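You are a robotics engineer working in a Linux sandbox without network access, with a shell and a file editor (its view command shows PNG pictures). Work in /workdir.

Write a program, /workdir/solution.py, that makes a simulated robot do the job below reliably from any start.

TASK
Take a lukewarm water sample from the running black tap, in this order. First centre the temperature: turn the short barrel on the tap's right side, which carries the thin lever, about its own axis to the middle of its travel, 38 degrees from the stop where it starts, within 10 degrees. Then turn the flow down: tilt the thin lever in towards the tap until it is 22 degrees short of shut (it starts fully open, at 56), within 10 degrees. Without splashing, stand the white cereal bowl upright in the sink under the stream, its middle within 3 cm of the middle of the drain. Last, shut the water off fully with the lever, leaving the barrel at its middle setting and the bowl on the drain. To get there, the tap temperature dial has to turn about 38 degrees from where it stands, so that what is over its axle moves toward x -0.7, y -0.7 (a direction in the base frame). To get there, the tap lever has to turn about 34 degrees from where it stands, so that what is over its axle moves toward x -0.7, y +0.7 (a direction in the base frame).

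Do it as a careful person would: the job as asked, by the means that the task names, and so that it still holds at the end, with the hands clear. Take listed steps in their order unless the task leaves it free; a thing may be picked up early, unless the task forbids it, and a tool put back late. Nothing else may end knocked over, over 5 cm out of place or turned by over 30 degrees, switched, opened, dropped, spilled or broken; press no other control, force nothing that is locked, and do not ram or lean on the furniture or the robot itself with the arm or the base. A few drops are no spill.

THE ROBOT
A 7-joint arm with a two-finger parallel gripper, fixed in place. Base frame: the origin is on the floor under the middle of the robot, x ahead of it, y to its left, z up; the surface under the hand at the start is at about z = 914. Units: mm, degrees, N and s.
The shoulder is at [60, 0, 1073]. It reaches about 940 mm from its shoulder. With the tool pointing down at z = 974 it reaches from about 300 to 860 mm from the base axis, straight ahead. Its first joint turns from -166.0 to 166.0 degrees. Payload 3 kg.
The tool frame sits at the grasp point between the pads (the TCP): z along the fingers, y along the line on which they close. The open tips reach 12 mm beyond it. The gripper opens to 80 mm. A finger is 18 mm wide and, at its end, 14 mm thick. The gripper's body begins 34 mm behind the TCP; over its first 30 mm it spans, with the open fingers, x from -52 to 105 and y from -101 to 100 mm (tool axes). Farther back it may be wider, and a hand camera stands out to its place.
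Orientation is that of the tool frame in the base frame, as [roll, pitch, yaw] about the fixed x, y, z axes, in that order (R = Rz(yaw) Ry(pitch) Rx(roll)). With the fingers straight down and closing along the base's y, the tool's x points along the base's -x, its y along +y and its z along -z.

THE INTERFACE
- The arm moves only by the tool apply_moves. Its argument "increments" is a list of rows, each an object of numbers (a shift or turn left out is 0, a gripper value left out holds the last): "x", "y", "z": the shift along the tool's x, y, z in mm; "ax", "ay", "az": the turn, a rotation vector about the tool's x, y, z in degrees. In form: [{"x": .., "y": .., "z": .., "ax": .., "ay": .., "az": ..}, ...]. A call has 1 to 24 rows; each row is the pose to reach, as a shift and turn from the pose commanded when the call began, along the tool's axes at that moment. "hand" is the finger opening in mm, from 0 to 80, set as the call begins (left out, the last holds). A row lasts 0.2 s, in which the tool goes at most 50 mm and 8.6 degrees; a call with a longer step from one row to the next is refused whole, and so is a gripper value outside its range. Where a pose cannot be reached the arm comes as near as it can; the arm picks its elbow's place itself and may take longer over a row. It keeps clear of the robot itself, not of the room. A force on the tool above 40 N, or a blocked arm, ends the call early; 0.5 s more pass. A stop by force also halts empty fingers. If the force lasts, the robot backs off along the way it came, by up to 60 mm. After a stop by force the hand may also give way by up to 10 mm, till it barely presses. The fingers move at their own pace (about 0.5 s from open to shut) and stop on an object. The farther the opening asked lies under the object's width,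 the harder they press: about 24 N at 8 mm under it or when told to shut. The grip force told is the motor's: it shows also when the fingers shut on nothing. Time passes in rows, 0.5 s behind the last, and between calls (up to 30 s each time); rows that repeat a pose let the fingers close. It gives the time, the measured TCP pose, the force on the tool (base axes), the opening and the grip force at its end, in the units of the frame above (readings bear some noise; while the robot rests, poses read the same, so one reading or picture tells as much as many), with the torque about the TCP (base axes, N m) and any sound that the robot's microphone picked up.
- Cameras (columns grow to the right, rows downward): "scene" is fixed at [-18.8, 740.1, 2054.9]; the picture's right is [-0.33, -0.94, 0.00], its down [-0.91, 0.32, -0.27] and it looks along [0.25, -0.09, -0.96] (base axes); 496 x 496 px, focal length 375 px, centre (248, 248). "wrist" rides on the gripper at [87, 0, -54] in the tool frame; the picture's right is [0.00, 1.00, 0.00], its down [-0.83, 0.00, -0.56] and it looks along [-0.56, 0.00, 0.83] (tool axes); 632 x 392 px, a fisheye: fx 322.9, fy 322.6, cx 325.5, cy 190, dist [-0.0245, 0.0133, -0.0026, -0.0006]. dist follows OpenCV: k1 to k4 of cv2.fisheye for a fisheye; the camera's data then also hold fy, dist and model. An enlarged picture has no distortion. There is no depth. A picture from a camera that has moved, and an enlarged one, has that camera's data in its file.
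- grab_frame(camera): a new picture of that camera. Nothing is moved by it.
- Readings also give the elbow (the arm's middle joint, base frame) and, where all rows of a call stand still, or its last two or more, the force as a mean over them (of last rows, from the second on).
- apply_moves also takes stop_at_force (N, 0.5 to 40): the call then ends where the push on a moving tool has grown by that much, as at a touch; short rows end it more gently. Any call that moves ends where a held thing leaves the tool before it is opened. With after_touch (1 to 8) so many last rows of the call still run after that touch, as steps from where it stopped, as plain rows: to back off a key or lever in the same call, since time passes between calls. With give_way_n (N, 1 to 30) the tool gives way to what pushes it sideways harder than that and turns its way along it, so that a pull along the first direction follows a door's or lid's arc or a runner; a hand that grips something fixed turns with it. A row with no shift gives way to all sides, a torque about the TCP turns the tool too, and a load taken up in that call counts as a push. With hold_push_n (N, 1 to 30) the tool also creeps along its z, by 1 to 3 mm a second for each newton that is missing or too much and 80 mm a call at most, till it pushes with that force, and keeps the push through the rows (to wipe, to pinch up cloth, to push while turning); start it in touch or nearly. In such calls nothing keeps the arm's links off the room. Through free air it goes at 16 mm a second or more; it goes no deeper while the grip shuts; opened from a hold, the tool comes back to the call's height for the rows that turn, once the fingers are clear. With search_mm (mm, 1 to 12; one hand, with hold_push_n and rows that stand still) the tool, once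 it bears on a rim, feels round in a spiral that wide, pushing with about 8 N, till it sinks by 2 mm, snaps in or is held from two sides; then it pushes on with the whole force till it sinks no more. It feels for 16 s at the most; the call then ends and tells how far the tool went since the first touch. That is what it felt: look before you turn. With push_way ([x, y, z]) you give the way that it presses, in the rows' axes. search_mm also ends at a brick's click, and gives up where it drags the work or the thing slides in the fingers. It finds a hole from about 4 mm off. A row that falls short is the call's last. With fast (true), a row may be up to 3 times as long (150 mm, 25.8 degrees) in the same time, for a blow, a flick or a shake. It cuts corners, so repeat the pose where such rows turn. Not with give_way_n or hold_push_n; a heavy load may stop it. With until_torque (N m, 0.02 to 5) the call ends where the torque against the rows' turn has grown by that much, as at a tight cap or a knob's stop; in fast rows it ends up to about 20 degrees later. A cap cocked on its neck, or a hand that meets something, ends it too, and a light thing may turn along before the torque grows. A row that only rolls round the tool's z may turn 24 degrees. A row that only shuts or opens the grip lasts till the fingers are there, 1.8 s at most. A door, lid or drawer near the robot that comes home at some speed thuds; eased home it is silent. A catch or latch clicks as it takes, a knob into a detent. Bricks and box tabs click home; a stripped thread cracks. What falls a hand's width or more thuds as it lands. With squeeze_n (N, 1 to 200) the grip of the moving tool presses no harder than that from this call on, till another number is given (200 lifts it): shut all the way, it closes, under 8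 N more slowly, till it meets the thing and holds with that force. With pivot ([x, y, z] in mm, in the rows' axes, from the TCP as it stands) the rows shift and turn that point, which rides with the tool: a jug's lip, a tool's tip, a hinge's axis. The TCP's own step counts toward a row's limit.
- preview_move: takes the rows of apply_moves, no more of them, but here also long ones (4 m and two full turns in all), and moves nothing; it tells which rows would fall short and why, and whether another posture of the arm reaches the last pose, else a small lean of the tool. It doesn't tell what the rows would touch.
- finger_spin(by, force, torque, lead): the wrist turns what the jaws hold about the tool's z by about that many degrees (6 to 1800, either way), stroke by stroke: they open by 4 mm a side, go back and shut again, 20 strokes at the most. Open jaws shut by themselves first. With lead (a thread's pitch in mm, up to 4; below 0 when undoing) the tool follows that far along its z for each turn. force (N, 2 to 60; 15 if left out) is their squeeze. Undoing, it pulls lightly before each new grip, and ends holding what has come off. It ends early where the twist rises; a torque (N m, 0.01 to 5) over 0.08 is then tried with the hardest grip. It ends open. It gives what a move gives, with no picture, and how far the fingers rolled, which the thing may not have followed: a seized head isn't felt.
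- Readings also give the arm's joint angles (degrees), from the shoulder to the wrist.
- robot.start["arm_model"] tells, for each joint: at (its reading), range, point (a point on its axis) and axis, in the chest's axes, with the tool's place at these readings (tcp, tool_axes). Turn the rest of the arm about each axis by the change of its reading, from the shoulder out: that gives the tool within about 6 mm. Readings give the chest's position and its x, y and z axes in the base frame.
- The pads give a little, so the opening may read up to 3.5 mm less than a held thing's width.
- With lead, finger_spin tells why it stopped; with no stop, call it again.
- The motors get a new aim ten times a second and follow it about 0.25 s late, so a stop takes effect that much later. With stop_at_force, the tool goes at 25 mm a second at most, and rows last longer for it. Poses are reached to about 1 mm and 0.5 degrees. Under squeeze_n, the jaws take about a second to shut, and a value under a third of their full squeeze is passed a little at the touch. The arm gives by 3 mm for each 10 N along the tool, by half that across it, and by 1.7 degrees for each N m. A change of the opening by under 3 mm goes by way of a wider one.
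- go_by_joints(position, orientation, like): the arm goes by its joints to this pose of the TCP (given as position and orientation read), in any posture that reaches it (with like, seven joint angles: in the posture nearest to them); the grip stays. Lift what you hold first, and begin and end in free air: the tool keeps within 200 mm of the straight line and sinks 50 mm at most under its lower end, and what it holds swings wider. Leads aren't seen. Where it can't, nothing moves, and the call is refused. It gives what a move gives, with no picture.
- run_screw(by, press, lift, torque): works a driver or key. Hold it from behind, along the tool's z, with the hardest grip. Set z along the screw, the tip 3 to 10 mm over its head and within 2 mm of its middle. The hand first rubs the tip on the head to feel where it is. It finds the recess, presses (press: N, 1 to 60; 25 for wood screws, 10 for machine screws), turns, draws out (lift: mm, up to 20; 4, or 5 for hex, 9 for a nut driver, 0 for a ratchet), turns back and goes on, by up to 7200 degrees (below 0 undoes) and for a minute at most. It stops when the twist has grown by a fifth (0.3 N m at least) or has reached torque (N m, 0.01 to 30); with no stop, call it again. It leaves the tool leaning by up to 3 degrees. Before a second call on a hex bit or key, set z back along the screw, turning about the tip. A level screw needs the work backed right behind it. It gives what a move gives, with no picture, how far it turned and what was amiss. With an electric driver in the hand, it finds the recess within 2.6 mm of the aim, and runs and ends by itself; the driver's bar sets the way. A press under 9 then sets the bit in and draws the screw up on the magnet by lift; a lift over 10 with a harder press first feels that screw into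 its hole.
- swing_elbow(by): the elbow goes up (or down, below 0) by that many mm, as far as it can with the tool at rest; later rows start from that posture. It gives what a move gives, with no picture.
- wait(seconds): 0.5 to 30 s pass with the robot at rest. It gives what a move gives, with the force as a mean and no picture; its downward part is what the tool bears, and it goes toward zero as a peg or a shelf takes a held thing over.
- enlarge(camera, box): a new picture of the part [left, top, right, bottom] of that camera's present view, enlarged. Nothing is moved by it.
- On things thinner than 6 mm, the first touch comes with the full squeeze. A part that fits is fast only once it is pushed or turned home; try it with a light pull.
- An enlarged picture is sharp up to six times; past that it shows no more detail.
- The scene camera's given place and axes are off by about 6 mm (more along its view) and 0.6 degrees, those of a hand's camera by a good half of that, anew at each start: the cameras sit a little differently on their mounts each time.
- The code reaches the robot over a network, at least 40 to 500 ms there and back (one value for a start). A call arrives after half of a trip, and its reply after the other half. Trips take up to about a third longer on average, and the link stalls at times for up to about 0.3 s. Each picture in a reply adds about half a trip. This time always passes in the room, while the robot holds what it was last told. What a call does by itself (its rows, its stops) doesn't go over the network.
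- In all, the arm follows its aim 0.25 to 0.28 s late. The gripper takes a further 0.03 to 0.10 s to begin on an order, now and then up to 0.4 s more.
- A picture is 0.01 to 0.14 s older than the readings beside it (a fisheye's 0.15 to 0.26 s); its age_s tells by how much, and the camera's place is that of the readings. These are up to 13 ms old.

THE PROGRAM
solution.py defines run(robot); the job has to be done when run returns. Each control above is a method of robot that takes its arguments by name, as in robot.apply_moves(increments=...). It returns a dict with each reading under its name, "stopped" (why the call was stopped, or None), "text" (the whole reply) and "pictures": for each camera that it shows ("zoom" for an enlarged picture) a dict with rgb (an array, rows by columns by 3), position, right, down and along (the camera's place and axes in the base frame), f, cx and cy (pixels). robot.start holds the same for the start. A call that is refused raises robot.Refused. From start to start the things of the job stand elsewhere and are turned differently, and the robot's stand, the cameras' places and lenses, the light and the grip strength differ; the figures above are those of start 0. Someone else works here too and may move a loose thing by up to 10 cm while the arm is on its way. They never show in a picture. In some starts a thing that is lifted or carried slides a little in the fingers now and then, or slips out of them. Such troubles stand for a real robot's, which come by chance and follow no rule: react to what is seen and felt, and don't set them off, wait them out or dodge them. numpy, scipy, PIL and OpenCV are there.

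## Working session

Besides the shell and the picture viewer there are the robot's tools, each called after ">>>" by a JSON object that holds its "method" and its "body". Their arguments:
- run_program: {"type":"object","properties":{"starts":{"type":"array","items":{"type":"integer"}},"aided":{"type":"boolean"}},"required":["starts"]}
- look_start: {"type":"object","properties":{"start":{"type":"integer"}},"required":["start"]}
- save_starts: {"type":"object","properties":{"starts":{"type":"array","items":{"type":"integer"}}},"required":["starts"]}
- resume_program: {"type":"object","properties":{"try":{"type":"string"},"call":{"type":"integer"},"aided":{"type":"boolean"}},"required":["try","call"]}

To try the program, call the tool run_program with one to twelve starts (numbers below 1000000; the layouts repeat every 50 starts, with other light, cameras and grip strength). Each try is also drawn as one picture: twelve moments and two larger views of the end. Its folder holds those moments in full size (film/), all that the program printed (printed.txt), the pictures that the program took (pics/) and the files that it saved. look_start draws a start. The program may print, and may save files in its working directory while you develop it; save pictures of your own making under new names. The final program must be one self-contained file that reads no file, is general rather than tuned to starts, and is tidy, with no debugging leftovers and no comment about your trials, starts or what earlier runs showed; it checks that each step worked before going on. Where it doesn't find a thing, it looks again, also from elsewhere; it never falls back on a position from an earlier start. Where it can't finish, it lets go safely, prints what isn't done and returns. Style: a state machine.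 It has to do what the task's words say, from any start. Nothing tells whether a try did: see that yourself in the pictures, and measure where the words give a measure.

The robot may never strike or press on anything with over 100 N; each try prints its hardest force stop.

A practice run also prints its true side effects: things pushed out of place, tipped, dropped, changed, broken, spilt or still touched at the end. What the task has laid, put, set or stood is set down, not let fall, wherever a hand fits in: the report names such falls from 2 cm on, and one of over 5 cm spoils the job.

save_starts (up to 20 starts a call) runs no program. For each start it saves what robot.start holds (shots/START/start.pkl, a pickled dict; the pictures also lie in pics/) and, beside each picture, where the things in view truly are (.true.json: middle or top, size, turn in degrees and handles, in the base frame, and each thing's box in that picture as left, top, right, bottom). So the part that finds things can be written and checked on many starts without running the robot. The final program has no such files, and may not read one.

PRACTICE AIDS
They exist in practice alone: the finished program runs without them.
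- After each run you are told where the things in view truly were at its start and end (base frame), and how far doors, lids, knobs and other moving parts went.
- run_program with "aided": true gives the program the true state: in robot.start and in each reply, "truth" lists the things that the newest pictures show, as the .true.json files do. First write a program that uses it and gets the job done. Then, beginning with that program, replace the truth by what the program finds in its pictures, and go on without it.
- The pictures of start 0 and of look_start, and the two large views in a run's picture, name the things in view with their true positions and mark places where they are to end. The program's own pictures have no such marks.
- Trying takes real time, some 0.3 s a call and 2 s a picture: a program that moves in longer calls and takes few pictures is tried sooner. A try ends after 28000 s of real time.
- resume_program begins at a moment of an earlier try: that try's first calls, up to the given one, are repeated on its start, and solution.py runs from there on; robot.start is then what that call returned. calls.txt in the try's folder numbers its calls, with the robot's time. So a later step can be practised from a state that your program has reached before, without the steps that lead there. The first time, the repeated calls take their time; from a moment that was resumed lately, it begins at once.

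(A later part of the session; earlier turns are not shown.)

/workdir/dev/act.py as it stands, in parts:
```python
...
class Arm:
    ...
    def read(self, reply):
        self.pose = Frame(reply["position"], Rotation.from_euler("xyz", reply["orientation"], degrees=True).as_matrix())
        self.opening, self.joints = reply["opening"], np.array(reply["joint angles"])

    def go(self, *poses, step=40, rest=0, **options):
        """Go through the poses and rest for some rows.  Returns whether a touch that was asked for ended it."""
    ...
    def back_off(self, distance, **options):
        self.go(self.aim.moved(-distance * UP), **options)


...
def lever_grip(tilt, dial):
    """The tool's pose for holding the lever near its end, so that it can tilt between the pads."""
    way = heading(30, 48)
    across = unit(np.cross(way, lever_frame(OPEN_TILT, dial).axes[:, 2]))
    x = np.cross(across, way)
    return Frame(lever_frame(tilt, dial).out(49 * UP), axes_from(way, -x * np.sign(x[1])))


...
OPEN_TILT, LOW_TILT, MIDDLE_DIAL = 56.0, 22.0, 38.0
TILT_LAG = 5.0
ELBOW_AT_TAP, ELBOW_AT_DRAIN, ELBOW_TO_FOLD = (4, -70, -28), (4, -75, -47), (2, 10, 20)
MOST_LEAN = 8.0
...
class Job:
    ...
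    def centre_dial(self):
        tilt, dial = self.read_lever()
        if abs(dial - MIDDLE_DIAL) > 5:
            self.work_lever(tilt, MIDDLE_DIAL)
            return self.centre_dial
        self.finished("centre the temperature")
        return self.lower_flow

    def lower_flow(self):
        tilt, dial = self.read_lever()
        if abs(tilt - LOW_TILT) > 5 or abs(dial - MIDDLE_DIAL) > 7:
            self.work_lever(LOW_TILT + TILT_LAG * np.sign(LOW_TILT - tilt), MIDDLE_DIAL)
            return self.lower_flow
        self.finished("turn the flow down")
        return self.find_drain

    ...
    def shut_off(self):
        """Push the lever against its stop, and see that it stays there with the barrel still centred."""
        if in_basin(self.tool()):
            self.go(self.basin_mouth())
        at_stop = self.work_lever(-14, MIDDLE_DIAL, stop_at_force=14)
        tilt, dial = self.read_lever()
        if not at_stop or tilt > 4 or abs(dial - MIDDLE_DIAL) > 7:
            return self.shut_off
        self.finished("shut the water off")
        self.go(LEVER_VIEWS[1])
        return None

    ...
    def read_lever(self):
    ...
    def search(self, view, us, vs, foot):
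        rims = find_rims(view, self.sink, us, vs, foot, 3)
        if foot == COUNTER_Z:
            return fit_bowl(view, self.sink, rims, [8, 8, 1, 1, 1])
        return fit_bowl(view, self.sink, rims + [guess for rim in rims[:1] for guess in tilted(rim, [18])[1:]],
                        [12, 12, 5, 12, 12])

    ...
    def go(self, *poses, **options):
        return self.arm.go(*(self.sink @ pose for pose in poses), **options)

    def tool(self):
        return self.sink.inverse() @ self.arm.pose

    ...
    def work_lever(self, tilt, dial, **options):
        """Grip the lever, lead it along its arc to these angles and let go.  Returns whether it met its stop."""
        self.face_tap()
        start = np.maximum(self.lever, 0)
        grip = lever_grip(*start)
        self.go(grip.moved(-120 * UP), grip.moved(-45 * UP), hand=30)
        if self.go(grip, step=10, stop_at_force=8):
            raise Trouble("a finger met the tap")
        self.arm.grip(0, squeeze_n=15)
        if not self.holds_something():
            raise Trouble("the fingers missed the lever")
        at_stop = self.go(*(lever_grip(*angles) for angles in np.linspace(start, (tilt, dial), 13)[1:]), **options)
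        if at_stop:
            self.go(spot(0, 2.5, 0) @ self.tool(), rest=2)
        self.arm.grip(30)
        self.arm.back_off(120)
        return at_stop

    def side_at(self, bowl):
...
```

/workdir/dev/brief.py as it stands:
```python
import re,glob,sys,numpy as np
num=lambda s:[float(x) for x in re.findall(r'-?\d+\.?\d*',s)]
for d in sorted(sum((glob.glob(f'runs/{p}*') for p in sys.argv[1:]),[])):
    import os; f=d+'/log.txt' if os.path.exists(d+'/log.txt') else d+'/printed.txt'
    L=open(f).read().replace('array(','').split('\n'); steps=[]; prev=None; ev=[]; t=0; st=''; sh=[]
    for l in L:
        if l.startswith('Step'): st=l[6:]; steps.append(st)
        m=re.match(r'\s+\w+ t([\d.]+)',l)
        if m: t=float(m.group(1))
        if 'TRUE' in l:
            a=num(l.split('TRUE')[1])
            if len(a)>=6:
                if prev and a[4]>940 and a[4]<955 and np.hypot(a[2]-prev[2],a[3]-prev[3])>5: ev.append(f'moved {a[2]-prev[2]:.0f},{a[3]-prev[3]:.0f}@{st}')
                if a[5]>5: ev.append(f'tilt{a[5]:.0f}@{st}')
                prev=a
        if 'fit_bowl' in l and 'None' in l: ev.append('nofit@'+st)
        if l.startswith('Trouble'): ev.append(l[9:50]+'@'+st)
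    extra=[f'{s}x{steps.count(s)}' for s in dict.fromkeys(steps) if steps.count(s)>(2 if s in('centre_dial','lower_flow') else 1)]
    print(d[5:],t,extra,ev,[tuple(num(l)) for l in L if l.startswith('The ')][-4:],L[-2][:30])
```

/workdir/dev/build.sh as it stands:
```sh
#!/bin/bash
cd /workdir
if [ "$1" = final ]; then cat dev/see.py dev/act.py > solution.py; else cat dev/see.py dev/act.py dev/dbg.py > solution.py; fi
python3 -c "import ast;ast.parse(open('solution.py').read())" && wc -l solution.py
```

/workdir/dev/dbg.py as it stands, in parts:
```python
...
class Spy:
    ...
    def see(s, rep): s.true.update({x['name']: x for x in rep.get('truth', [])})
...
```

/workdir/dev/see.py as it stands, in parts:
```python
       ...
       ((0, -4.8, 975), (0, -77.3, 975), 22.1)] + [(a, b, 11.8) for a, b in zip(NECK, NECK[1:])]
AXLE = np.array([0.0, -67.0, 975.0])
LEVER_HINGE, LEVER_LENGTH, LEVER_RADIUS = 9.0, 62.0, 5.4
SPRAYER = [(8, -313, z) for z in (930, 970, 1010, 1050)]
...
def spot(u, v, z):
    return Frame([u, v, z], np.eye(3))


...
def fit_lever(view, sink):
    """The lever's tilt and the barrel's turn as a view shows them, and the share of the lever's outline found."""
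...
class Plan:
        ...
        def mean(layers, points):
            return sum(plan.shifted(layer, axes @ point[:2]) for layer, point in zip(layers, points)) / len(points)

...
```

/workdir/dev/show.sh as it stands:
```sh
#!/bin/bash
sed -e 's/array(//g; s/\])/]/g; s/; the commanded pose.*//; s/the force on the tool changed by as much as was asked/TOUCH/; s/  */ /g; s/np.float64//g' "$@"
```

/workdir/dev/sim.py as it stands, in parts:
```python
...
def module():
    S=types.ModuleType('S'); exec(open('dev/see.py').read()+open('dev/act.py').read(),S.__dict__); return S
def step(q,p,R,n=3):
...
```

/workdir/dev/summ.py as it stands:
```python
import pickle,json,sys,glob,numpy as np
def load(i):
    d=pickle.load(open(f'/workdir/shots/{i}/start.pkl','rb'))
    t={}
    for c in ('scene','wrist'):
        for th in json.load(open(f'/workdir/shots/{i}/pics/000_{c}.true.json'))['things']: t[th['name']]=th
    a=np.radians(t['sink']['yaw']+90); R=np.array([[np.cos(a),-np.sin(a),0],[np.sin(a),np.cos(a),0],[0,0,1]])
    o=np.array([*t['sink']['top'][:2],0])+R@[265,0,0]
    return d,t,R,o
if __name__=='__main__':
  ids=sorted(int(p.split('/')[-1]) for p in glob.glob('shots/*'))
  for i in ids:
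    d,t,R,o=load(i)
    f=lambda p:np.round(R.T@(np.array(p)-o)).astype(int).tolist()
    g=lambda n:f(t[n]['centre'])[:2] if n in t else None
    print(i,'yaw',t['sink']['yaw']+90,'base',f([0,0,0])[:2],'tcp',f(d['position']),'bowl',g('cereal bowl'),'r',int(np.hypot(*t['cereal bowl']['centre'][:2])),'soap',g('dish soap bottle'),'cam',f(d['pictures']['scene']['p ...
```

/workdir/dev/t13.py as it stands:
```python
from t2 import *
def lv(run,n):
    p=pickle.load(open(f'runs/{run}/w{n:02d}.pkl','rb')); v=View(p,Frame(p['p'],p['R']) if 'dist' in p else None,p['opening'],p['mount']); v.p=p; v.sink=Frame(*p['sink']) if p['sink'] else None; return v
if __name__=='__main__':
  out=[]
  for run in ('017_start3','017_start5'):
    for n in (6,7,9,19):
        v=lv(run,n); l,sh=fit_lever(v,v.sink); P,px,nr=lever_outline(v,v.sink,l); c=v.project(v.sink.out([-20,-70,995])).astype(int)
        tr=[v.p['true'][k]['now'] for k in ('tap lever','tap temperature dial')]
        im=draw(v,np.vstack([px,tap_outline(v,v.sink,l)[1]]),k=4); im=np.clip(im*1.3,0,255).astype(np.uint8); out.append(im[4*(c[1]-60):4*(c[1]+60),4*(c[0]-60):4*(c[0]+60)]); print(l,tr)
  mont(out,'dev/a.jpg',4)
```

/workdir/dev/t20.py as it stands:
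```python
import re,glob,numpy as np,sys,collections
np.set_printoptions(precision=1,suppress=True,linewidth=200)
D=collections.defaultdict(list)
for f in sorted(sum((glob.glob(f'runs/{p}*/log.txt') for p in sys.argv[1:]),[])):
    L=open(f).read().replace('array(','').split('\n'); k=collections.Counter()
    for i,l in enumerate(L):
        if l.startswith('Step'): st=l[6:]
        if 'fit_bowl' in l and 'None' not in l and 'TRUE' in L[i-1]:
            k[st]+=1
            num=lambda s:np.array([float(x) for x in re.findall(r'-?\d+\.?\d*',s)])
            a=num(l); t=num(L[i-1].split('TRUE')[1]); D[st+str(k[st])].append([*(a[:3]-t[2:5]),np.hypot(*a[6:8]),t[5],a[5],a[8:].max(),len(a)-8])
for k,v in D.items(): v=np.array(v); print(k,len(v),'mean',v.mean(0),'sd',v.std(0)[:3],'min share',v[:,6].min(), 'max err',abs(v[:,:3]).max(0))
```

>>> {"method": "run_program", "body": {"starts": [56,75,84,83,59,65,66,85,69,70,62,67], "aided": true}}

```text
start 56: the program ran to its end; ended at 158 s after 71 calls; force stops 0; side effects: none; picture: runs/020_start56/film.png
truly, at the start (base frame, mm): tap temperature dial middle [403.0, 806.0, 975.0], turned to 0.0 degrees (shut 0.0, open 75.0); tap lever middle [424.0, 785.0, 1003.0], turned to 56.0 degrees (shut 0.0, open 56.0); cereal bowl middle [625.0, 206.0, 948.0], turned 45.0 degrees; sink top [170.0, 665.0, 695.0], turned -45.0 degrees; sprayer trigger middle [566.0, 610.0, 1032.0], slid to -0.0 (shut 0.0, open 5.0); flip lid middle [755.0, 374.0, 1085.0], turned to 112.0 degrees (shut 0.0, open 125.0)
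truly, at the end (base frame, mm): tap temperature dial middle [403.0, 806.0, 975.0], turned to 37.4 degrees (shut 0.0, open 75.0); tap lever middle [386.0, 786.0, 1009.0], turned to 0.0 degrees (shut 0.0, open 56.0); cereal bowl middle [243.0, 736.0, 719.0], turned 22.0 degrees; sink top [170.0, 665.0, 695.0], turned -45.0 degrees; sprayer trigger middle [566.0, 610.0, 1032.0], slid to -0.0 (shut 0.0, open 5.0); side sprayer middle [586.0, 641.0, 999.0], turned -45.0 degrees; hand-written notice middle [425.0, 890.0, 1157.0], turned -45.0 degrees
truly, parts that move: tap temperature dial turns from 0 (shut) to 75 (open) degrees: 0 at the start, 0 to 37.5 on the way, 37.4 at the end; tap lever turns from 0 (shut) to 56 (open) degrees: 56 at the start, 0 to 56 on the way, 0 at the end; sprayer trigger slides from 0 (shut) to 5 (open) mm: -0 at the start, -0 to -0 on the way, -0 at the end; flip lid turns from 0 (shut) to 125 (open) degrees: 112 at the start, 112 to 112 on the way, 112 at the end; soap pump slides from 0 (shut) to 14 (open) mm: -0 at the start, -0 to -0 on the way, -0 at the end; sash window slides from 0 (shut) to 380 (open) mm: -0 at the start, -0 to -0 on the way, -0 at the end
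shut_off Done.

start 75: the program ran to its end; ended at 217 s after 97 calls; force stops 0; side effects: none; picture: runs/020_start75/film.png
truly, at the start (base frame, mm): tap temperature dial middle [402.0, 807.0, 975.0], turned to 0.0 degrees (shut 0.0, open 75.0); tap lever middle [424.0, 785.0, 1003.0], turned to 56.0 degrees (shut 0.0, open 56.0); cereal bowl middle [629.0, 122.0, 948.0], turned 34.0 degrees; sink top [169.0, 665.0, 695.0], turned -45.0 degrees
truly, at the end (base frame, mm): tap temperature dial middle [402.0, 807.0, 975.0], turned to 37.0 degrees (shut 0.0, open 75.0); tap lever middle [386.0, 787.0, 1009.0], turned to -0.0 degrees (shut 0.0, open 56.0); cereal bowl middle [243.0, 736.0, 719.0], turned 16.0 degrees; sink top [169.0, 665.0, 695.0], turned -45.0 degrees; sprayer trigger middle [565.0, 610.0, 1032.0], slid to -0.0 (shut 0.0, open 5.0); side sprayer middle [586.0, 641.0, 999.0], turned -45.0 degrees; hand-written notice middle [425.0, 890.0, 1157.0], turned -45.0 degrees; dish soap bottle middle [730.0, 473.0, 992.0], turned -45.0 degrees; flip lid middle [742.0, 485.0, 1085.0], turned to 112.0 degrees (shut 0.0, open 125.0)
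truly, parts that move: tap temperature dial turns from 0 (shut) to 75 (open) degrees: 0 at the start, 0 to 37.2 on the way, 37 at the end; tap lever turns from 0 (shut) to 56 (open) degrees: 56 at the start, 0 to 56 on the way, -0 at the end; sprayer trigger slides from 0 (shut) to 5 (open) mm: -0 at the start, -0 to -0 on the way, -0 at the end; soap pump slides from 0 (shut) to 14 (open) mm: -0 at the start, -0 to -0 on the way, -0 at the end; flip lid turns from 0 (shut) to 125 (open) degrees: 112 at the start, 112 to 112 on the way, 112 at the end; sash window slides from 0 (shut) to 380 (open) mm: -0 at the start, -0 to -0 on the way, -0 at the end
shut_off Done.

start 84: the program ran to its end; ended at 165 s after 69 calls; force stops 0; side effects: none; picture: runs/020_start84/film.png
truly, at the start (base frame, mm): tap temperature dial middle [877.0, -332.0, 975.0], turned to 0.0 degrees (shut 0.0, open 75.0); tap lever middle [856.0, -354.0, 1003.0], turned to 56.0 degrees (shut 0.0, open 56.0); cereal bowl middle [300.0, -625.0, 948.0], turned 141.0 degrees; sink top [735.0, -99.0, 695.0], turned -135.0 degrees; flip lid middle [539.0, -591.0, 1085.0], turned to 112.0 degrees (shut 0.0, open 125.0); dish soap bottle middle [527.0, -579.0, 992.0], turned -135.0 degrees; arrow card middle [493.0, -688.0, 1402.0], turned 135.0 degrees; vase middle [577.0, -666.0, 1442.0], turned -139.0 degrees
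truly, at the end (base frame, mm): tap temperature dial middle [877.0, -332.0, 975.0], turned to 38.6 degrees (shut 0.0, open 75.0); tap lever middle [856.0, -315.0, 1009.0], turned to 0.0 degrees (shut 0.0, open 56.0); cereal bowl middle [807.0, -172.0, 719.0], turned 126.0 degrees; sink top [735.0, -99.0, 695.0], turned -135.0 degrees; sprayer trigger middle [680.0, -495.0, 1032.0], slid to -0.0 (shut 0.0, open 5.0); side sprayer middle [712.0, -515.0, 999.0], turned -135.0 degrees; flip lid middle [539.0, -591.0, 1085.0], turned to 112.0 degrees (shut 0.0, open 125.0); dish soap bottle middle [527.0, -579.0, 992.0], turned -135.0 degrees; hand-written notice middle [960.0, -354.0, 1157.0], turned -135.0 degrees
truly, parts that move: tap temperature dial turns from 0 (shut) to 75 (open) degrees: 0 at the start, 0 to 39.2 on the way, 38.6 at the end; tap lever turns from 0 (shut) to 56 (open) degrees: 56 at the start, -0 to 56 on the way, 0 at the end; flip lid turns from 0 (shut) to 125 (open) degrees: 112 at the start, 112 to 112 on the way, 112 at the end; sprayer trigger slides from 0 (shut) to 5 (open) mm: -0 at the start, -0 to -0 on the way, -0 at the end; soap pump slides from 0 (shut) to 14 (open) mm: -0 at the start, -0 to -0 on the way, -0 at the end; sash window slides from 0 (shut) to 380 (open) mm: -0 at the start, -0 to -0 on the way, -0 at the end
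shut_off Done.

start 83: the program ran to its end; ended at 153 s after 70 calls; force stops 0; side effects: none; picture: runs/020_start83/film.png
truly, at the start (base frame, mm): tap temperature dial middle [948.0, -191.0, 975.0], turned to 0.0 degrees (shut 0.0, open 75.0); tap lever middle [926.0, -212.0, 1003.0], turned to 56.0 degrees (shut 0.0, open 56.0); cereal bowl middle [364.0, -511.0, 948.0], turned -38.0 degrees; sink top [806.0, 42.0, 695.0], turned -135.0 degrees; flip lid middle [603.0, -455.0, 1085.0], turned to 112.0 degrees (shut 0.0, open 125.0); dish soap bottle middle [592.0, -443.0, 992.0], turned -135.0 degrees; arrow card middle [564.0, -546.0, 1402.0], turned 135.0 degrees; sprayer trigger middle [751.0, -354.0, 1032.0], slid to -0.0 (shut 0.0, open 5.0); vase middle [648.0, -525.0, 1442.0], turned -139.0 degrees; side sprayer middle [782.0, -374.0, 999.0], turned -135.0 degrees
truly, at the end (base frame, mm): tap temperature dial middle [948.0, -191.0, 975.0], turned to 37.7 degrees (shut 0.0, open 75.0); tap lever middle [927.0, -174.0, 1009.0], turned to 0.0 degrees (shut 0.0, open 56.0); cereal bowl middle [878.0, -32.0, 719.0], turned -41.0 degrees; sink top [806.0, 42.0, 695.0], turned -135.0 degrees; sprayer trigger middle [751.0, -354.0, 1032.0], slid to -0.0 (shut 0.0, open 5.0); side sprayer middle [782.0, -374.0, 999.0], turned -135.0 degrees; flip lid middle [603.0, -455.0, 1085.0], turned to 112.0 degrees (shut 0.0, open 125.0); dish soap bottle middle [592.0, -443.0, 992.0], turned -135.0 degrees; hand-written notice middle [1031.0, -213.0, 1157.0], turned -135.0 degrees
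truly, parts that move: tap temperature dial turns from 0 (shut) to 75 (open) degrees: 0 at the start, 0 to 38.5 on the way, 37.7 at the end; tap lever turns from 0 (shut) to 56 (open) degrees: 56 at the start, 0 to 56 on the way, 0 at the end; flip lid turns from 0 (shut) to 125 (open) degrees: 112 at the start, 112 to 112 on the way, 112 at the end; sprayer trigger slides from 0 (shut) to 5 (open) mm: -0 at the start, -0 to -0 on the way, -0 at the end; soap pump slides from 0 (shut) to 14 (open) mm: -0 at the start, -0 to -0 on the way, -0 at the end; sash window slides from 0 (shut) to 380 (open) mm: -0 at the start, -0 to -0 on the way, -0 at the end
shut_off Done.

start 59: the program ran to its end; ended at 142 s after 71 calls; force stops 0; side effects: none; picture: runs/020_start59/film.png
truly, at the start (base frame, mm): tap temperature dial middle [805.0, 435.0, 975.0], turned to 0.0 degrees (shut 0.0, open 75.0); tap lever middle [805.0, 405.0, 1003.0], turned to 56.0 degrees (shut 0.0, open 56.0); cereal bowl middle [352.0, -131.0, 948.0], turned -100.0 degrees; sink top [540.0, 500.0, 695.0], turned -90.0 degrees
truly, at the end (base frame, mm): tap temperature dial middle [805.0, 435.0, 975.0], turned to 37.1 degrees (shut 0.0, open 75.0); tap lever middle [779.0, 433.0, 1009.0], turned to -0.0 degrees (shut 0.0, open 56.0); cereal bowl middle [643.0, 497.0, 719.0], turned -4.0 degrees; sink top [540.0, 500.0, 695.0], turned -90.0 degrees; sprayer trigger middle [781.0, 181.0, 1032.0], slid to -0.0 (shut 0.0, open 5.0); side sprayer middle [818.0, 189.0, 999.0], turned -90.0 degrees; hand-written notice middle [880.0, 478.0, 1157.0], turned -90.0 degrees; dish soap bottle middle [788.0, -32.0, 992.0], turned -90.0 degrees
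truly, parts that move: tap temperature dial turns from 0 (shut) to 75 (open) degrees: 0 at the start, 0 to 38.1 on the way, 37.1 at the end; tap lever turns from 0 (shut) to 56 (open) degrees: 56 at the start, -0 to 56 on the way, -0 at the end; sprayer trigger slides from 0 (shut) to 5 (open) mm: -0 at the start, -0 to -0 on the way, -0 at the end; soap pump slides from 0 (shut) to 14 (open) mm: -0 at the start, -0 to -0 on the way, -0 at the end; flip lid turns from 0 (shut) to 125 (open) degrees: 112 at the start, 112 to 112 on the way, 112 at the end; sash window slides from 0 (shut) to 380 (open) mm: -0 at the start, -0 to -0 on the way, -0 at the end
shut_off Done.

start 65: the program ran to its end; ended at 149 s after 68 calls; force stops 0; side effects: none; picture: runs/020_start65/film.png
truly, at the start (base frame, mm): tap temperature dial middle [705.0, 585.0, 975.0], turned to 0.0 degrees (shut 0.0, open 75.0); tap lever middle [705.0, 555.0, 1003.0], turned to 56.0 degrees (shut 0.0, open 56.0); cereal bowl middle [363.0, 63.0, 948.0], turned 172.0 degrees; sink top [440.0, 650.0, 695.0], turned -90.0 degrees; flip lid middle [596.0, 118.0, 1085.0], turned to 112.0 degrees (shut 0.0, open 125.0); dish soap bottle middle [580.0, 118.0, 992.0], turned -90.0 degrees; vase middle [729.0, 137.0, 1442.0], turned -94.0 degrees
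truly, at the end (base frame, mm): tap temperature dial middle [705.0, 585.0, 975.0], turned to 36.6 degrees (shut 0.0, open 75.0); tap lever middle [679.0, 583.0, 1010.0], turned to 0.1 degrees (shut 0.0, open 56.0); cereal bowl middle [541.0, 648.0, 719.0], turned -112.0 degrees; sink top [440.0, 650.0, 695.0], turned -90.0 degrees; sprayer trigger middle [681.0, 331.0, 1032.0], slid to -0.0 (shut 0.0, open 5.0); side sprayer middle [718.0, 339.0, 999.0], turned -90.0 degrees; flip lid middle [596.0, 118.0, 1085.0], turned to 112.0 degrees (shut 0.0, open 125.0); dish soap bottle middle [580.0, 118.0, 992.0], turned -90.0 degrees; hand-written notice middle [780.0, 628.0, 1157.0], turned -90.0 degrees
truly, parts that move: tap temperature dial turns from 0 (shut) to 75 (open) degrees: 0 at the start, 0 to 37.2 on the way, 36.6 at the end; tap lever turns from 0 (shut) to 56 (open) degrees: 56 at the start, 0.1 to 56 on the way, 0.1 at the end; flip lid turns from 0 (shut) to 125 (open) degrees: 112 at the start, 112 to 112 on the way, 112 at the end; sprayer trigger slides from 0 (shut) to 5 (open) mm: -0 at the start, -0 to -0 on the way, -0 at the end; soap pump slides from 0 (shut) to 14 (open) mm: -0 at the start, -0 to -0 on the way, -0 at the end; sash window slides from 0 (shut) to 380 (open) mm: -0 at the start, -0 to -0 on the way, -0 at the end
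shut_off Done.

start 66: the program ran to its end; ended at 133 s after 72 calls; force stops 0; side effects: none; picture: runs/020_start66/film.png
truly, at the start (base frame, mm): tap temperature dial middle [705.0, 585.0, 975.0], turned to 0.0 degrees (shut 0.0, open 75.0); tap lever middle [705.0, 555.0, 1003.0], turned to 56.0 degrees (shut 0.0, open 56.0); cereal bowl middle [353.0, 134.0, 948.0], turned -103.0 degrees; sink top [440.0, 650.0, 695.0], turned -90.0 degrees; flip lid middle [648.0, 155.0, 1085.0], turned to 112.0 degrees (shut 0.0, open 125.0); dish soap bottle middle [632.0, 155.0, 992.0], turned -90.0 degrees; sprayer trigger middle [681.0, 331.0, 1032.0], slid to -0.0 (shut 0.0, open 5.0); side sprayer middle [717.0, 339.0, 999.0], turned -90.0 degrees
truly, at the end (base frame, mm): tap temperature dial middle [705.0, 585.0, 975.0], turned to 37.8 degrees (shut 0.0, open 75.0); tap lever middle [679.0, 582.0, 1009.0], turned to 1.7 degrees (shut 0.0, open 56.0); cereal bowl middle [542.0, 648.0, 719.0], turned -41.0 degrees; sink top [440.0, 650.0, 695.0], turned -90.0 degrees; sprayer trigger middle [681.0, 331.0, 1032.0], slid to -0.0 (shut 0.0, open 5.0); side sprayer middle [717.0, 339.0, 999.0], turned -90.0 degrees; flip lid middle [648.0, 155.0, 1085.0], turned to 112.0 degrees (shut 0.0, open 125.0); dish soap bottle middle [632.0, 155.0, 992.0], turned -90.0 degrees; hand-written notice middle [780.0, 629.0, 1157.0], turned -90.0 degrees
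truly, parts that move: tap temperature dial turns from 0 (shut) to 75 (open) degrees: 0 at the start, 0 to 39 on the way, 37.8 at the end; tap lever turns from 0 (shut) to 56 (open) degrees: 56 at the start, 1.7 to 56 on the way, 1.7 at the end; flip lid turns from 0 (shut) to 125 (open) degrees: 112 at the start, 112 to 112 on the way, 112 at the end; sprayer trigger slides from 0 (shut) to 5 (open) mm: -0 at the start, -0 to -0 on the way, -0 at the end; soap pump slides from 0 (shut) to 14 (open) mm: -0 at the start, -0 to -0 on the way, -0 at the end; sash window slides from 0 (shut) to 380 (open) mm: -0 at the start, -0 to -0 on the way, -0 at the end
shut_off Done.

start 85: the program ran to its end; ended at 137 s after 67 calls; force stops 0; side effects: none; picture: runs/020_start85/film.png
truly, at the start (base frame, mm): tap temperature dial middle [755.0, 535.0, 975.0], turned to 0.0 degrees (shut 0.0, open 75.0); tap lever middle [755.0, 505.0, 1003.0], turned to 56.0 degrees (shut 0.0, open 56.0); cereal bowl middle [336.0, 96.0, 948.0], turned -89.0 degrees; sink top [490.0, 600.0, 695.0], turned -90.0 degrees; flip lid middle [627.0, 68.0, 1085.0], turned to 112.0 degrees (shut 0.0, open 125.0); dish soap bottle middle [611.0, 68.0, 992.0], turned -90.0 degrees; sprayer trigger middle [731.0, 281.0, 1032.0], slid to -0.0 (shut 0.0, open 5.0); side sprayer middle [768.0, 289.0, 999.0], turned -90.0 degrees
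truly, at the end (base frame, mm): tap temperature dial middle [755.0, 535.0, 975.0], turned to 37.1 degrees (shut 0.0, open 75.0); tap lever middle [729.0, 533.0, 1009.0], turned to 0.0 degrees (shut 0.0, open 56.0); cereal bowl middle [593.0, 598.0, 719.0], turned -14.0 degrees; sink top [490.0, 600.0, 695.0], turned -90.0 degrees; sprayer trigger middle [731.0, 281.0, 1032.0], slid to -0.0 (shut 0.0, open 5.0); side sprayer middle [768.0, 289.0, 999.0], turned -90.0 degrees; flip lid middle [627.0, 68.0, 1085.0], turned to 112.0 degrees (shut 0.0, open 125.0); dish soap bottle middle [611.0, 68.0, 992.0], turned -90.0 degrees; hand-written notice middle [830.0, 578.0, 1157.0], turned -90.0 degrees
truly, parts that move: tap temperature dial turns from 0 (shut) to 75 (open) degrees: 0 at the start, 0 to 38 on the way, 37.1 at the end; tap lever turns from 0 (shut) to 56 (open) degrees: 56 at the start, 0 to 56 on the way, 0 at the end; flip lid turns from 0 (shut) to 125 (open) degrees: 112 at the start, 112 to 112 on the way, 112 at the end; sprayer trigger slides from 0 (shut) to 5 (open) mm: -0 at the start, -0 to -0 on the way, -0 at the end; soap pump slides from 0 (shut) to 14 (open) mm: -0 at the start, -0 to -0 on the way, -0 at the end; sash window slides from 0 (shut) to 380 (open) mm: -0 at the start, -0 to -0 on the way, -0 at the end
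shut_off Done.

start 69: the program ran to its end; ended at 178 s after 87 calls; force stops 0; side effects: none; picture: runs/020_start69/film.png
truly, at the start (base frame, mm): tap temperature dial middle [755.0, 485.0, 975.0], turned to 0.0 degrees (shut 0.0, open 75.0); tap lever middle [755.0, 455.0, 1003.0], turned to 56.0 degrees (shut 0.0, open 56.0); cereal bowl middle [454.0, 72.0, 948.0], turned 9.0 degrees; sink top [490.0, 550.0, 695.0], turned -90.0 degrees
truly, at the end (base frame, mm): tap temperature dial middle [755.0, 485.0, 975.0], turned to 37.0 degrees (shut 0.0, open 75.0); tap lever middle [729.0, 483.0, 1009.0], turned to -0.0 degrees (shut 0.0, open 56.0); cereal bowl middle [592.0, 548.0, 719.0], turned 48.0 degrees; sink top [490.0, 550.0, 695.0], turned -90.0 degrees; sprayer trigger middle [731.0, 231.0, 1032.0], slid to -0.0 (shut 0.0, open 5.0); side sprayer middle [768.0, 239.0, 999.0], turned -90.0 degrees; dish soap bottle middle [600.0, 18.0, 992.0], turned -90.0 degrees; hand-written notice middle [830.0, 528.0, 1157.0], turned -90.0 degrees
truly, parts that move: tap temperature dial turns from 0 (shut) to 75 (open) degrees: 0 at the start, 0 to 37 on the way, 37 at the end; tap lever turns from 0 (shut) to 56 (open) degrees: 56 at the start, -0 to 56 on the way, -0 at the end; flip lid turns from 0 (shut) to 125 (open) degrees: 112 at the start, 112 to 112 on the way, 112 at the end; sprayer trigger slides from 0 (shut) to 5 (open) mm: -0 at the start, -0 to -0 on the way, -0 at the end; soap pump slides from 0 (shut) to 14 (open) mm: -0 at the start, -0 to -0 on the way, -0 at the end; sash window slides from 0 (shut) to 380 (open) mm: -0 at the start, -0 to -0 on the way, -0 at the end
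shut_off Done.

start 70: the program ran to its end; ended at 150 s after 77 calls; force stops 0; side effects: none; picture: runs/020_start70/film.png
truly, at the start (base frame, mm): tap temperature dial middle [755.0, 485.0, 975.0], turned to 0.0 degrees (shut 0.0, open 75.0); tap lever middle [755.0, 455.0, 1003.0], turned to 56.0 degrees (shut 0.0, open 56.0); cereal bowl middle [491.0, 53.0, 948.0], turned -83.0 degrees; sink top [490.0, 550.0, 695.0], turned -90.0 degrees
truly, at the end (base frame, mm): tap temperature dial middle [755.0, 485.0, 975.0], turned to 36.0 degrees (shut 0.0, open 75.0); tap lever middle [730.0, 483.0, 1010.0], turned to -0.0 degrees (shut 0.0, open 56.0); cereal bowl middle [593.0, 549.0, 719.0], turned -59.0 degrees; sink top [490.0, 550.0, 695.0], turned -90.0 degrees; sprayer trigger middle [731.0, 231.0, 1032.0], slid to -0.0 (shut 0.0, open 5.0); side sprayer middle [767.0, 239.0, 999.0], turned -90.0 degrees; hand-written notice middle [830.0, 529.0, 1157.0], turned -90.0 degrees; flip lid middle [698.0, -50.0, 1085.0], turned to 112.0 degrees (shut 0.0, open 125.0); dish soap bottle middle [682.0, -50.0, 992.0], turned -90.0 degrees
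truly, parts that move: tap temperature dial turns from 0 (shut) to 75 (open) degrees: 0 at the start, 0 to 37 on the way, 36 at the end; tap lever turns from 0 (shut) to 56 (open) degrees: 56 at the start, -0 to 56 on the way, -0 at the end; sprayer trigger slides from 0 (shut) to 5 (open) mm: -0 at the start, -0 to -0 on the way, -0 at the end; soap pump slides from 0 (shut) to 14 (open) mm: -0 at the start, -0 to -0 on the way, -0 at the end; sash window slides from 0 (shut) to 380 (open) mm: -0 at the start, -0 to -0 on the way, -0 at the end; flip lid turns from 0 (shut) to 125 (open) degrees: 112 at the start, 112 to 112 on the way, 112 at the end
shut_off Done.

start 62: the program ran to its end; ended at 146 s after 73 calls; force stops 0; side effects: none; picture: runs/020_start62/film.png
truly, at the start (base frame, mm): tap temperature dial middle [755.0, 585.0, 975.0], turned to 0.0 degrees (shut 0.0, open 75.0); tap lever middle [755.0, 555.0, 1003.0], turned to 56.0 degrees (shut 0.0, open 56.0); cereal bowl middle [512.0, 97.0, 948.0], turned 96.0 degrees; sink top [490.0, 650.0, 695.0], turned -90.0 degrees
truly, at the end (base frame, mm): tap temperature dial middle [755.0, 585.0, 975.0], turned to 37.1 degrees (shut 0.0, open 75.0); tap lever middle [729.0, 583.0, 1009.0], turned to -0.0 degrees (shut 0.0, open 56.0); cereal bowl middle [592.0, 647.0, 719.0], turned 111.0 degrees; sink top [490.0, 650.0, 695.0], turned -90.0 degrees; sprayer trigger middle [731.0, 331.0, 1032.0], slid to -0.0 (shut 0.0, open 5.0); side sprayer middle [768.0, 339.0, 999.0], turned -90.0 degrees; hand-written notice middle [830.0, 628.0, 1157.0], turned -90.0 degrees
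truly, parts that move: tap temperature dial turns from 0 (shut) to 75 (open) degrees: 0 at the start, 0 to 37.6 on the way, 37.1 at the end; tap lever turns from 0 (shut) to 56 (open) degrees: 56 at the start, -0 to 56 on the way, -0 at the end; sprayer trigger slides from 0 (shut) to 5 (open) mm: -0 at the start, -0 to -0 on the way, -0 at the end; soap pump slides from 0 (shut) to 14 (open) mm: -0 at the start, -0 to -0 on the way, -0 at the end; sash window slides from 0 (shut) to 380 (open) mm: -0 at the start, -0 to -0 on the way, -0 at the end; flip lid turns from 0 (shut) to 125 (open) degrees: 112 at the start, 112 to 112 on the way, 112 at the end
shut_off Done.

start 67: the program ran to its end; ended at 131 s after 67 calls; force stops 0; side effects: none; picture: runs/020_start67/film.png
truly, at the start (base frame, mm): tap temperature dial middle [332.0, 877.0, 975.0], turned to 0.0 degrees (shut 0.0, open 75.0); tap lever middle [353.0, 856.0, 1003.0], turned to 56.0 degrees (shut 0.0, open 56.0); cereal bowl middle [493.0, 248.0, 948.0], turned -35.0 degrees; sink top [99.0, 735.0, 695.0], turned -45.0 degrees; flip lid middle [574.0, 458.0, 1085.0], turned to 112.0 degrees (shut 0.0, open 125.0); dish soap bottle middle [562.0, 446.0, 992.0], turned -45.0 degrees
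truly, at the end (base frame, mm): tap temperature dial middle [332.0, 877.0, 975.0], turned to 38.5 degrees (shut 0.0, open 75.0); tap lever middle [315.0, 857.0, 1009.0], turned to 0.1 degrees (shut 0.0, open 56.0); cereal bowl middle [172.0, 806.0, 719.0], turned -46.0 degrees; sink top [99.0, 735.0, 695.0], turned -45.0 degrees; sprayer trigger middle [495.0, 680.0, 1032.0], slid to -0.0 (shut 0.0, open 5.0); side sprayer middle [515.0, 712.0, 999.0], turned -45.0 degrees; flip lid middle [574.0, 458.0, 1085.0], turned to 112.0 degrees (shut 0.0, open 125.0); dish soap bottle middle [562.0, 446.0, 992.0], turned -45.0 degrees; hand-written notice middle [354.0, 961.0, 1157.0], turned -45.0 degrees
truly, parts that move: tap temperature dial turns from 0 (shut) to 75 (open) degrees: 0 at the start, 0 to 38.6 on the way, 38.5 at the end; tap lever turns from 0 (shut) to 56 (open) degrees: 56 at the start, 0.1 to 56 on the way, 0.1 at the end; flip lid turns from 0 (shut) to 125 (open) degrees: 112 at the start, 112 to 112 on the way, 112 at the end; sprayer trigger slides from 0 (shut) to 5 (open) mm: -0 at the start, -0 to -0 on the way, -0 at the end; soap pump slides from 0 (shut) to 14 (open) mm: -0 at the start, -0 to -0 on the way, -0 at the end; sash window slides from 0 (shut) to 380 (open) mm: -0 at the start, -0 to -0 on the way, -0 at the end
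shut_off Done.
```

```bash
cd /workdir; python3 dev/brief.py 020; python3 dev/t20.py 020; dev/show.sh runs/020_start66/log.txt | tail -14 | cut -c1-170
```

```text
020_start56 157.5 [] ['moved 8,-10@measure_tap'] [(57.4, 34.2), (19.4, 36.9), (1.0, 2.0), (1.0, 36.9)] Done.
020_start59 141.8 ['reach_bowlx2', 'pick_bowlx2'] ['moved 39,-32@measure_tap', 'moved -6,-94@pick_bowl', 'nofit@pick_bowl'] [(57.6, 35.9), (21.1, 37.2), (1.0, 1.0), (1.1, 36.7)] Done.
020_start62 146.2 ['reach_bowlx2', 'pick_bowlx2'] ['moved -13,-15@measure_tap', 'moved -64,51@pick_bowl', 'nofit@pick_bowl'] [(57.2, 35.5), (23.3, 36.0), (2.0, 2.0), (1.2, 36.8)] Done.
020_start65 148.5 [] ['moved 16,-2@measure_tap'] [(57.0, 34.9), (23.1, 37.2), (1.0, 1.0), (1.1, 36.7)] Done.
020_start66 132.5 ['reach_bowlx2', 'pick_bowlx2'] ['moved 18,-9@measure_tap', 'moved -50,15@pick_bowl', 'nofit@pick_bowl'] [(56.6, 37.5), (21.2, 38.1), (1.0, 0.0), (2.2, 37.4)] Done.
020_start67 130.9 [] ['moved 20,-7@measure_tap'] [(57.0, 36.7), (20.3, 37.6), (1.0, 2.0), (0.6, 37.9)] Done.
020_start69 177.9 ['centre_dialx4'] ['moved -18,6@measure_tap'] [(55.0, 33.4), (22.8, 35.9), (1.0, 1.0), (0.6, 36.7)] Done.
020_start70 149.9 ['shut_offx2'] ['moved 32,-30@measure_tap'] [(23.4, 35.6), (0.0, 2.0), (1.1, 34.7), (1.2, 36.1)] Done.
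020_start75 217.3 ['centre_dialx5'] ['moved -26,14@measure_tap', 'moved -6,-0@measure_tap'] [(57.2, 33.3), (21.4, 36.0), (1.0, 2.0), (0.7, 36.4)] Done.
020_start83 153.1 [] ['moved 9,-1@measure_tap'] [(57.5, 36.4), (20.7, 37.1), (0.0, 2.0), (1.0, 37.5)] Done.
020_start84 164.7 [] [] [(56.7, 37.3), (19.9, 37.6), (1.0, 2.0), (0.7, 38.5)] Done.
020_start85 136.6 [] ['moved 2,5@measure_tap'] [(57.5, 35.9), (21.6, 37.2), (1.0, 2.0), (1.0, 36.8)] Done.
find_bowl1 12 mean [  1.8   1.2  -0.3   0.4   0.  914.1   0.9   1.5] sd [7.9 7.7 0.6] min share 0.68 max err [15.7 14.   1.4]
reach_bowl1 12 mean [  0.2  -0.8   0.7   1.    0.  915.1   1.    1. ] sd [1.6 1.  1.2] min share 0.88 max err [2.9 2.3 2. ]
pick_bowl1 12 mean [ -0.3  -1.    1.5   0.7   0.  915.9   0.9   1. ] sd [1.4 1.1 0.6] min share 0.89 max err [3.1 2.7 2.5]
pick_bowl2 12 mean [ -0.9  -1.1   1.6   1.1   0.9 945.4   0.9   2. ] sd [1.2 1.2 0.9] min share 0.87 max err [3.1 3.2 3.4]
carry_bowl1 12 mean [ -1.   -1.4   2.2   1.7   1.8 949.7   0.9   1.9] sd [1.3 0.9 0.8] min share 0.8 max err [2.7 2.8 3.4]
carry_bowl2 12 mean [ -0.7  -1.4   2.    1.6   1.8 790.    0.9   3.5] sd [0.9 0.9 0.9] min share 0.79 max err [1.7 3.1 3.5]
set_bowl1 12 mean [ -0.3  -1.5   1.6   0.5   0.7 714.5   0.9   2.7] sd [1.1 0.8 1.1] min share 0.79 max err [2.1 3.4 3.5]
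check_bowl1 12 mean [  0.1  -1.1   1.7   1.6   1.7 687.1   0.9   1.6] sd [1.4 1.  0.9] min share 0.79 max err [2.7 3.2 3. ]
reach_bowl2 3 mean [ -1.   -0.6   1.3   0.8   0.  915.8   1.    1. ] sd [1.6 0.7 0.6] min share 0.96 max err [2.9 1.2 1.8]
 mv t111.4 13 {'hand': 80} [-201.9 -139.3 1048.6] F [-1. 0.5 0.4] T [ 4. 1. -1.] op 80.2 q [41, 13, 9, 114, -40, 28, 60] 
 mv t114.7 13 {'hand': 30} [ -58.4 -98.6 1051.8] F [-0.5 0.4 -0.3] T [ 3. -5. -2.] op 29.4 q [30, 34, 16, 89, -44, 22, -21] 
 mv t117.1 5 {'stop_at_force': 8} [ -32.3 -83.9 1018.3] F [-0.5 -0.5 0. ] T [-3. -0. 1.] op 29.4 q [31, 42, 14, 80, -44, 22, -22] 
 mv t119.1 4 {'hand': 0, 'squeeze_n': 15} [ -32.4 -84. 1018.2] F [-0.4 -0.2 1.1] T [-0. 6. 2.] op 10.9 q [31, 42, 14, 80, -44, 22, -22] 
 mv t121.9 12 {'stop_at_force': 14} [ -34.1 -65.2 1019.6] F [ 0.5 -0.5 -0.7] T [7. 0. 2.] op 10.9 q [33, 44, 14, 76, -44, 24, -22] stopped in row 11: TOUCH
 mv t123.1 3 {} [ -33.9 -64.9 1019.7] F [-0.6 -3.4 -2.7] T [-4. 4. 0.] op 10.9 q [33, 44, 14, 76, -44, 24, -22] 
 mv t124.9 3 {'hand': 30} [ -33.9 -64.9 1019.7] F [-0.3 -0. 0.5] T [ 1. 0. -2.] op 30.0 q [33, 44, 14, 76, -44, 24, -22] 
 mv t126.8 3 {} [-104.3 -103.2 1109.7] F [0.2 0.4 0. ] T [-2. -0. -1.] op 30.0 q [29, 24, 18, 96, -41, 25, -21] 
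 mv t130.8 13 {'hand': 80} [-200.7 -140.4 1051.5] F [ 0.3 -0.3 0.4] T [-3. -0. 1.] op 80.2 q [42, 13, 8, 115, -39, 27, 59] 
 pic 21 wrist TRUE [1.7, 37.8] ([-163.3, -2.7, 719.9], 1) True
 fit_lever ([ 2.2, 37.4], [1.0, 1.0, 0.87]
The lever is at 2.2 and the barrel at 37.4 degrees.
 mv t132.5 3 {} [-262.1 -212.3 1072. ] F [-0.1 -0.1 -0.4] T [ 3. 1. -5.] op 80.2 q [39, -4, 10, 133, -24, 25, 42] 
Done.
```

```bash
cd /workdir; cat > dev/t21.py <<'EOF'
import re,glob,sys,numpy as np
for d in sorted(sum((glob.glob(f'runs/{p}*') for p in sys.argv[1:]),[])):
    L=open(d+'/log.txt').read().replace('array(','').split('\n'); print(d)
    for i,l in enumerate(L):
        if "'squeeze_n': 15" in l:
            g=lambda l:re.sub(r'\s+',' ',re.search(r'\} (\[.*\]) op ([\d.]+)',l).group(0)[2:])
            nxt=next(x for x in L[i:] if 'TRUE' in x); rd=next(x for x in L[i:] if x.startswith('The lever'))
            print('  ',g(L[i+1]),re.findall(r'row \d+',L[i+1]),re.search(r'TRUE (\[[^]]*\])',nxt).group(1),re.findall(r'-?\d+\.\d',rd))
EOF
python3 dev/t21.py 020_start69 020_start75 020_start70 020_start66 020_start56 020_start84 020_start62
```

```text
runs/020_start56
   [ -23.1 -108. 1004.1] F [-2.5 2.2 1.2] T [-22. 4.7 9. ] op 11.0 [] [56.0, 36.8] ['57.4', '34.3']
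   [ -33.9 -84. 1017.5] F [-1.2 -4.7 -3. ] T [-12.8 11.2 2. ] op 11.0 [] [18.4, 37.4] ['19.4', '36.9']
   [ -35. -65.2 1019.6] F [ 0.1 1.1 -2.8] T [4.2 7.1 4. ] op 11.3 ['row 12'] [0.0, 37.4] ['1.0', '36.9']
runs/020_start62
   [ -22.5 -108. 1002.7] F [-2. -2.9 2.1] T [-21.1 5.8 8. ] op 11.3 [] [56.0, 37.6] ['57.4', '35.3']
   [ -32.8 -83.1 1017.2] F [-3.6 -6.1 -2. ] T [-20.2 18.8 3. ] op 11.3 [] [22.4, 36.5] ['23.3', '36.0']
   [ -35.9 -66.6 1019.1] F [-2.6 -1.5 -2.1] T [-0.2 18. 0. ] op 11.3 ['row 12'] [-0.0, 37.1] ['1.2', '36.8']
runs/020_start66
   [ -22.6 -106.7 1005. ] F [-0.4 1.5 2.2] T [-5. -1. 7.] op 11.1 [] [56.0, 38.2] ['56.7', '37.3']
   [ -33.7 -83.6 1018.5] F [ 0.8 -4.7 1.3] T [-5. -8. -5.] op 11.1 [] [20.6, 38.5] ['21.2', '38.1']
   [ -34.1 -65.2 1019.6] F [ 0.5 -0.5 -0.7] T [7. 0. 2.] op 10.9 ['row 11'] [1.7, 37.8] ['2.2', '37.4']
runs/020_start69
   [ -21.1 -107. 1004.2] F [-3.3 -0.3 0.8] T [-21.1 7.9 13. ] op 11.6 [] [56.0, 34.3] ['56.9', '32.2']
   [ -20.7 -106.9 1004.1] F [ 1.4 -1.6 -0.4] T [-20.1 12.9 8. ] op 11.5 [] [54.6, 33.7] ['55.5', '32.1']
   [ -21.7 -109.2 1004.7] F [ 0.2 -4.1 1.3] T [-20.1 9.9 7. ] op 11.3 [] [54.2, 35.0] ['55.0', '33.3']
   [ -34.2 -81.9 1019.1] F [-2.7 -6.1 -0.4] T [-17.1 14.9 4. ] op 11.3 [] [22.2, 36.7] ['22.8', '35.9']
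   [ -35.6 -67.2 1020.2] F [-2.9 -0.5 -1.2] T [ 2.9 18. -1. ] op 11.0 ['row 11'] [-0.0, 37.0] ['0.6', '36.7']
runs/020_start70
   [ -24. -107.3 1004.4] F [-1.9 0.2 2.2] T [-21.1 9.8 6. ] op 11.4 [] [56.0, 37.0] ['57.4', '34.9']
   [ -33.7 -84.4 1017.7] F [-1.7 -4. -3.1] T [-15.1 15.9 2. ] op 11.3 [] [22.4, 36.5] ['23.4', '35.6']
   [ -33.1 -60.4 1019.5] F [-1.9 -8.8 -0.4] T [-0.1 11. 0. ] op 11.3 [] [0.0, 35.0] ['1.1', '34.7']
   [ -34.3 -67.4 1020.9] F [-5.1 -2.8 -1. ] T [-4.2 23. -3. ] op 11.7 ['row 7'] [-0.0, 36.0] ['1.2', '36.1']
runs/020_start75
   [ -22.9 -107.5 1005.2] F [-1.6 1.5 0.2] T [-29.8 12.5 9. ] op 11.2 [] [56.0, 35.3] ['57.3', '32.5']
   [ -21.8 -108.5 1002.9] F [ 0.2 -0.1 0.1] T [-19.1 9.1 10. ] op 11.1 [] [56.0, 35.6] ['57.2', '32.9']
   [ -21.8 -108.5 1002.9] F [-0.1 1.1 -1. ] T [-22. 6.2 14. ] op 11.2 [] [56.0, 35.8] ['57.3', '32.9']
   [ -21.6 -108.2 1002.8] F [ 0.1 -0.5 0.1] T [-33.3 9. 11. ] op 11.4 [] [56.0, 35.8] ['57.1', '33.3']
   [ -33.9 -84.3 1017.4] F [-0.7 -4.8 -3.4] T [-12.1 13.4 -2. ] op 11.2 [] [20.7, 37.1] ['21.4', '36.0']
   [ -36. -66. 1020.2] F [-1.9 -0.9 -2.5] T [-1.5 15.5 -2. ] op 11.1 ['row 12'] [-0.0, 37.0] ['0.7', '36.4']
runs/020_start84
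   [ -22.4 -108.1 1003.4] F [1.6 4. 2.7] T [ 11.4 -12.7 1. ] op 11.1 [] [56.0, 38.5] ['56.7', '37.4']
   [ -34.5 -84.3 1018.5] F [ 2.1 -4.7 -1.6] T [ -6.4 -2.2 -12. ] op 11.3 [] [19.3, 38.2] ['19.9', '37.6']
   [ -34.6 -66.8 1018.3] F [ 1.6 -0.5 0.4] T [ -6.3 -12.1 -8. ] op 11.2 ['row 12'] [0.0, 38.6] ['0.7', '38.5']
```

```bash
cd /workdir; cat > dev/t22.py <<'EOF'
from t13 import *
import see
V=[]
for f in sorted(glob.glob('runs/0[12][0-9]_*/w??.pkl')):
    r=f.split('/')[1]
    if r<'017' or not f[-6:-4].isdigit(): continue
    p=pickle.load(open(f,'rb'))
    if p['step'] not in ('centre_dial','lower_flow','shut_off') or 'tap lever' not in p['true']: continue
    tr=np.array([p['true'][k]['now'] for k in ('tap lever','tap temperature dial')])
    key=(r,int(tr[0]>40)+int(tr[0]>10),tr[1]>10)
    if key not in [k for k,_,_ in V]: V.append((key,lv(r,int(f[-6:-4])),tr))
V=V[::int(sys.argv[1])]
def ev(av,h,L):
    see.AXLE[1]=av; see.LEVER_HINGE=h; see.LEVER_LENGTH=L
    E=np.array([[*tr,*(see.fit_lever(v,v.sink)[0]-tr)] for _,v,tr in V]); out=[]
    for name,m in dict(start=E[:,1]<10,mid=(E[:,1]>10)&(E[:,0]>50),low=(E[:,0]<30)&(E[:,0]>10),shut=E[:,0]<10).items(): out+=[name,E[m,2:].mean(0).round(1),E[m,2:].std(0).round(1)]
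    print(av,h,L,*out,flush=True)
for a in sys.argv[2:]: ev(*eval(a))
EOF
python3 dev/t22.py 3 -67,9,62 -67.8,9,62 & python3 dev/t22.py 3 -67,10,61 -67,9,61.3; wait
```

```text
-67 9 62 start [0.2 1.1] [0.1 2.3] mid [ 1.  -1.5] [0.4 0.6] low [ 0.9 -0.5] [0.2 0.3] shut [ 0.8 -0.3] [0.3 0.2]
-67 10 61 start [ 0.9 -2.9] [0.2 2.8] mid [ 2.2 -2.5] [0.4 0.7] low [ 1.3 -0.6] [0.2 0.3] shut [ 0.8 -0.3] [0.3 0.2]
-67.8 9 62 start [-0.3  5.6] [0.2 2. ] mid [-0.  -0.3] [0.4 0.5] low [ 0.1 -0.3] [0.2 0.3] shut [-0.  -0.4] [0.3 0.2]
-67 9 61.3 start [-0.1 -4.6] [0.2 2.9] mid [ 1.6 -2.9] [0.4 0.7] low [ 0.8 -1.3] [0.2 0.3] shut [ 0.3 -1.1] [0.3 0.2]
```

```bash
cd /workdir; python3 - <<'EOF'
s=open('dev/see.py').read()
s=s.replace("AXLE = np.array([0.0, -67.0, 975.0])","AXLE = np.array([0.0, -67.7, 975.0])").replace("9.0, 62.0, 5.4","9.0, 61.9, 5.4")
open('dev/see.py','w').write(s)
s=open('dev/act.py').read()
s=s.replace("TILT_LAG = 5.0\n","TILT_LAG, DIAL_LAG = 4.5, 1.5\n")
s=s.replace("""        if abs(dial - MIDDLE_DIAL) > 5:
            self.work_lever(tilt, MIDDLE_DIAL)
""","""        if abs(dial - MIDDLE_DIAL) > 6:
            self.work_lever(tilt, MIDDLE_DIAL + DIAL_LAG * np.sign(MIDDLE_DIAL - dial))
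""")
s=s.replace("""        if abs(tilt - LOW_TILT) > 5 or""","""        if abs(tilt - LOW_TILT) > 6 or""")
s=s.replace("""        at_stop = self.work_lever(-14, MIDDLE_DIAL, stop_at_force=14)
        tilt, dial = self.read_lever()
        if not at_stop or tilt > 4 or abs(dial - MIDDLE_DIAL) > 7:
""","""        self.work_lever(-14, MIDDLE_DIAL, stop_at_force=14)
        tilt, dial = self.read_lever()
        if tilt > 0.7 + 0.5 * self.visits[self.shut_off] or abs(dial - MIDDLE_DIAL) > 7:
""")
s=s.replace(""" and let go.  Returns whether it met its stop.\"\"\"""",""" and let go.\"\"\"""")
s=s.replace("""        start = np.maximum(self.lever, 0)
""","""        start = self.lever * (self.lever > [0, 12])  # Close to its stop, the barrel's turn can't be told from zero.
""")
s=s.replace("""        at_stop = self.go(*(lever_grip(*angles) for angles in np.linspace(start, (tilt, dial), 13)[1:]), **options)
        if at_stop:
            self.go(spot(0, 2.5, 0) @ self.tool(), rest=2)
""","""        if self.go(*(lever_grip(*angles) for angles in np.linspace(start, (tilt, dial), 13)[1:]), **options):
            self.go(spot(0, 4.5, 0) @ self.tool(), step=2, rest=2)  # The hand gives way after a touch: press it home.
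""").replace("""        self.arm.back_off(120)
        return at_stop
""","""        self.arm.back_off(120)
""")
open('dev/act.py','w').write(s)
EOF
dev/build.sh; python3 dev/sim.py 3 | head -1
```

```text
1001 solution.py
3 [-805, -500, 0] t 110 min [ -1. -46. -46.  80. -48.  11. -87.] max [ 46.  59.  32. 159.   1.  69.  34.] [] {} swings [('set_b', -36, -47, 14, 3)]
```

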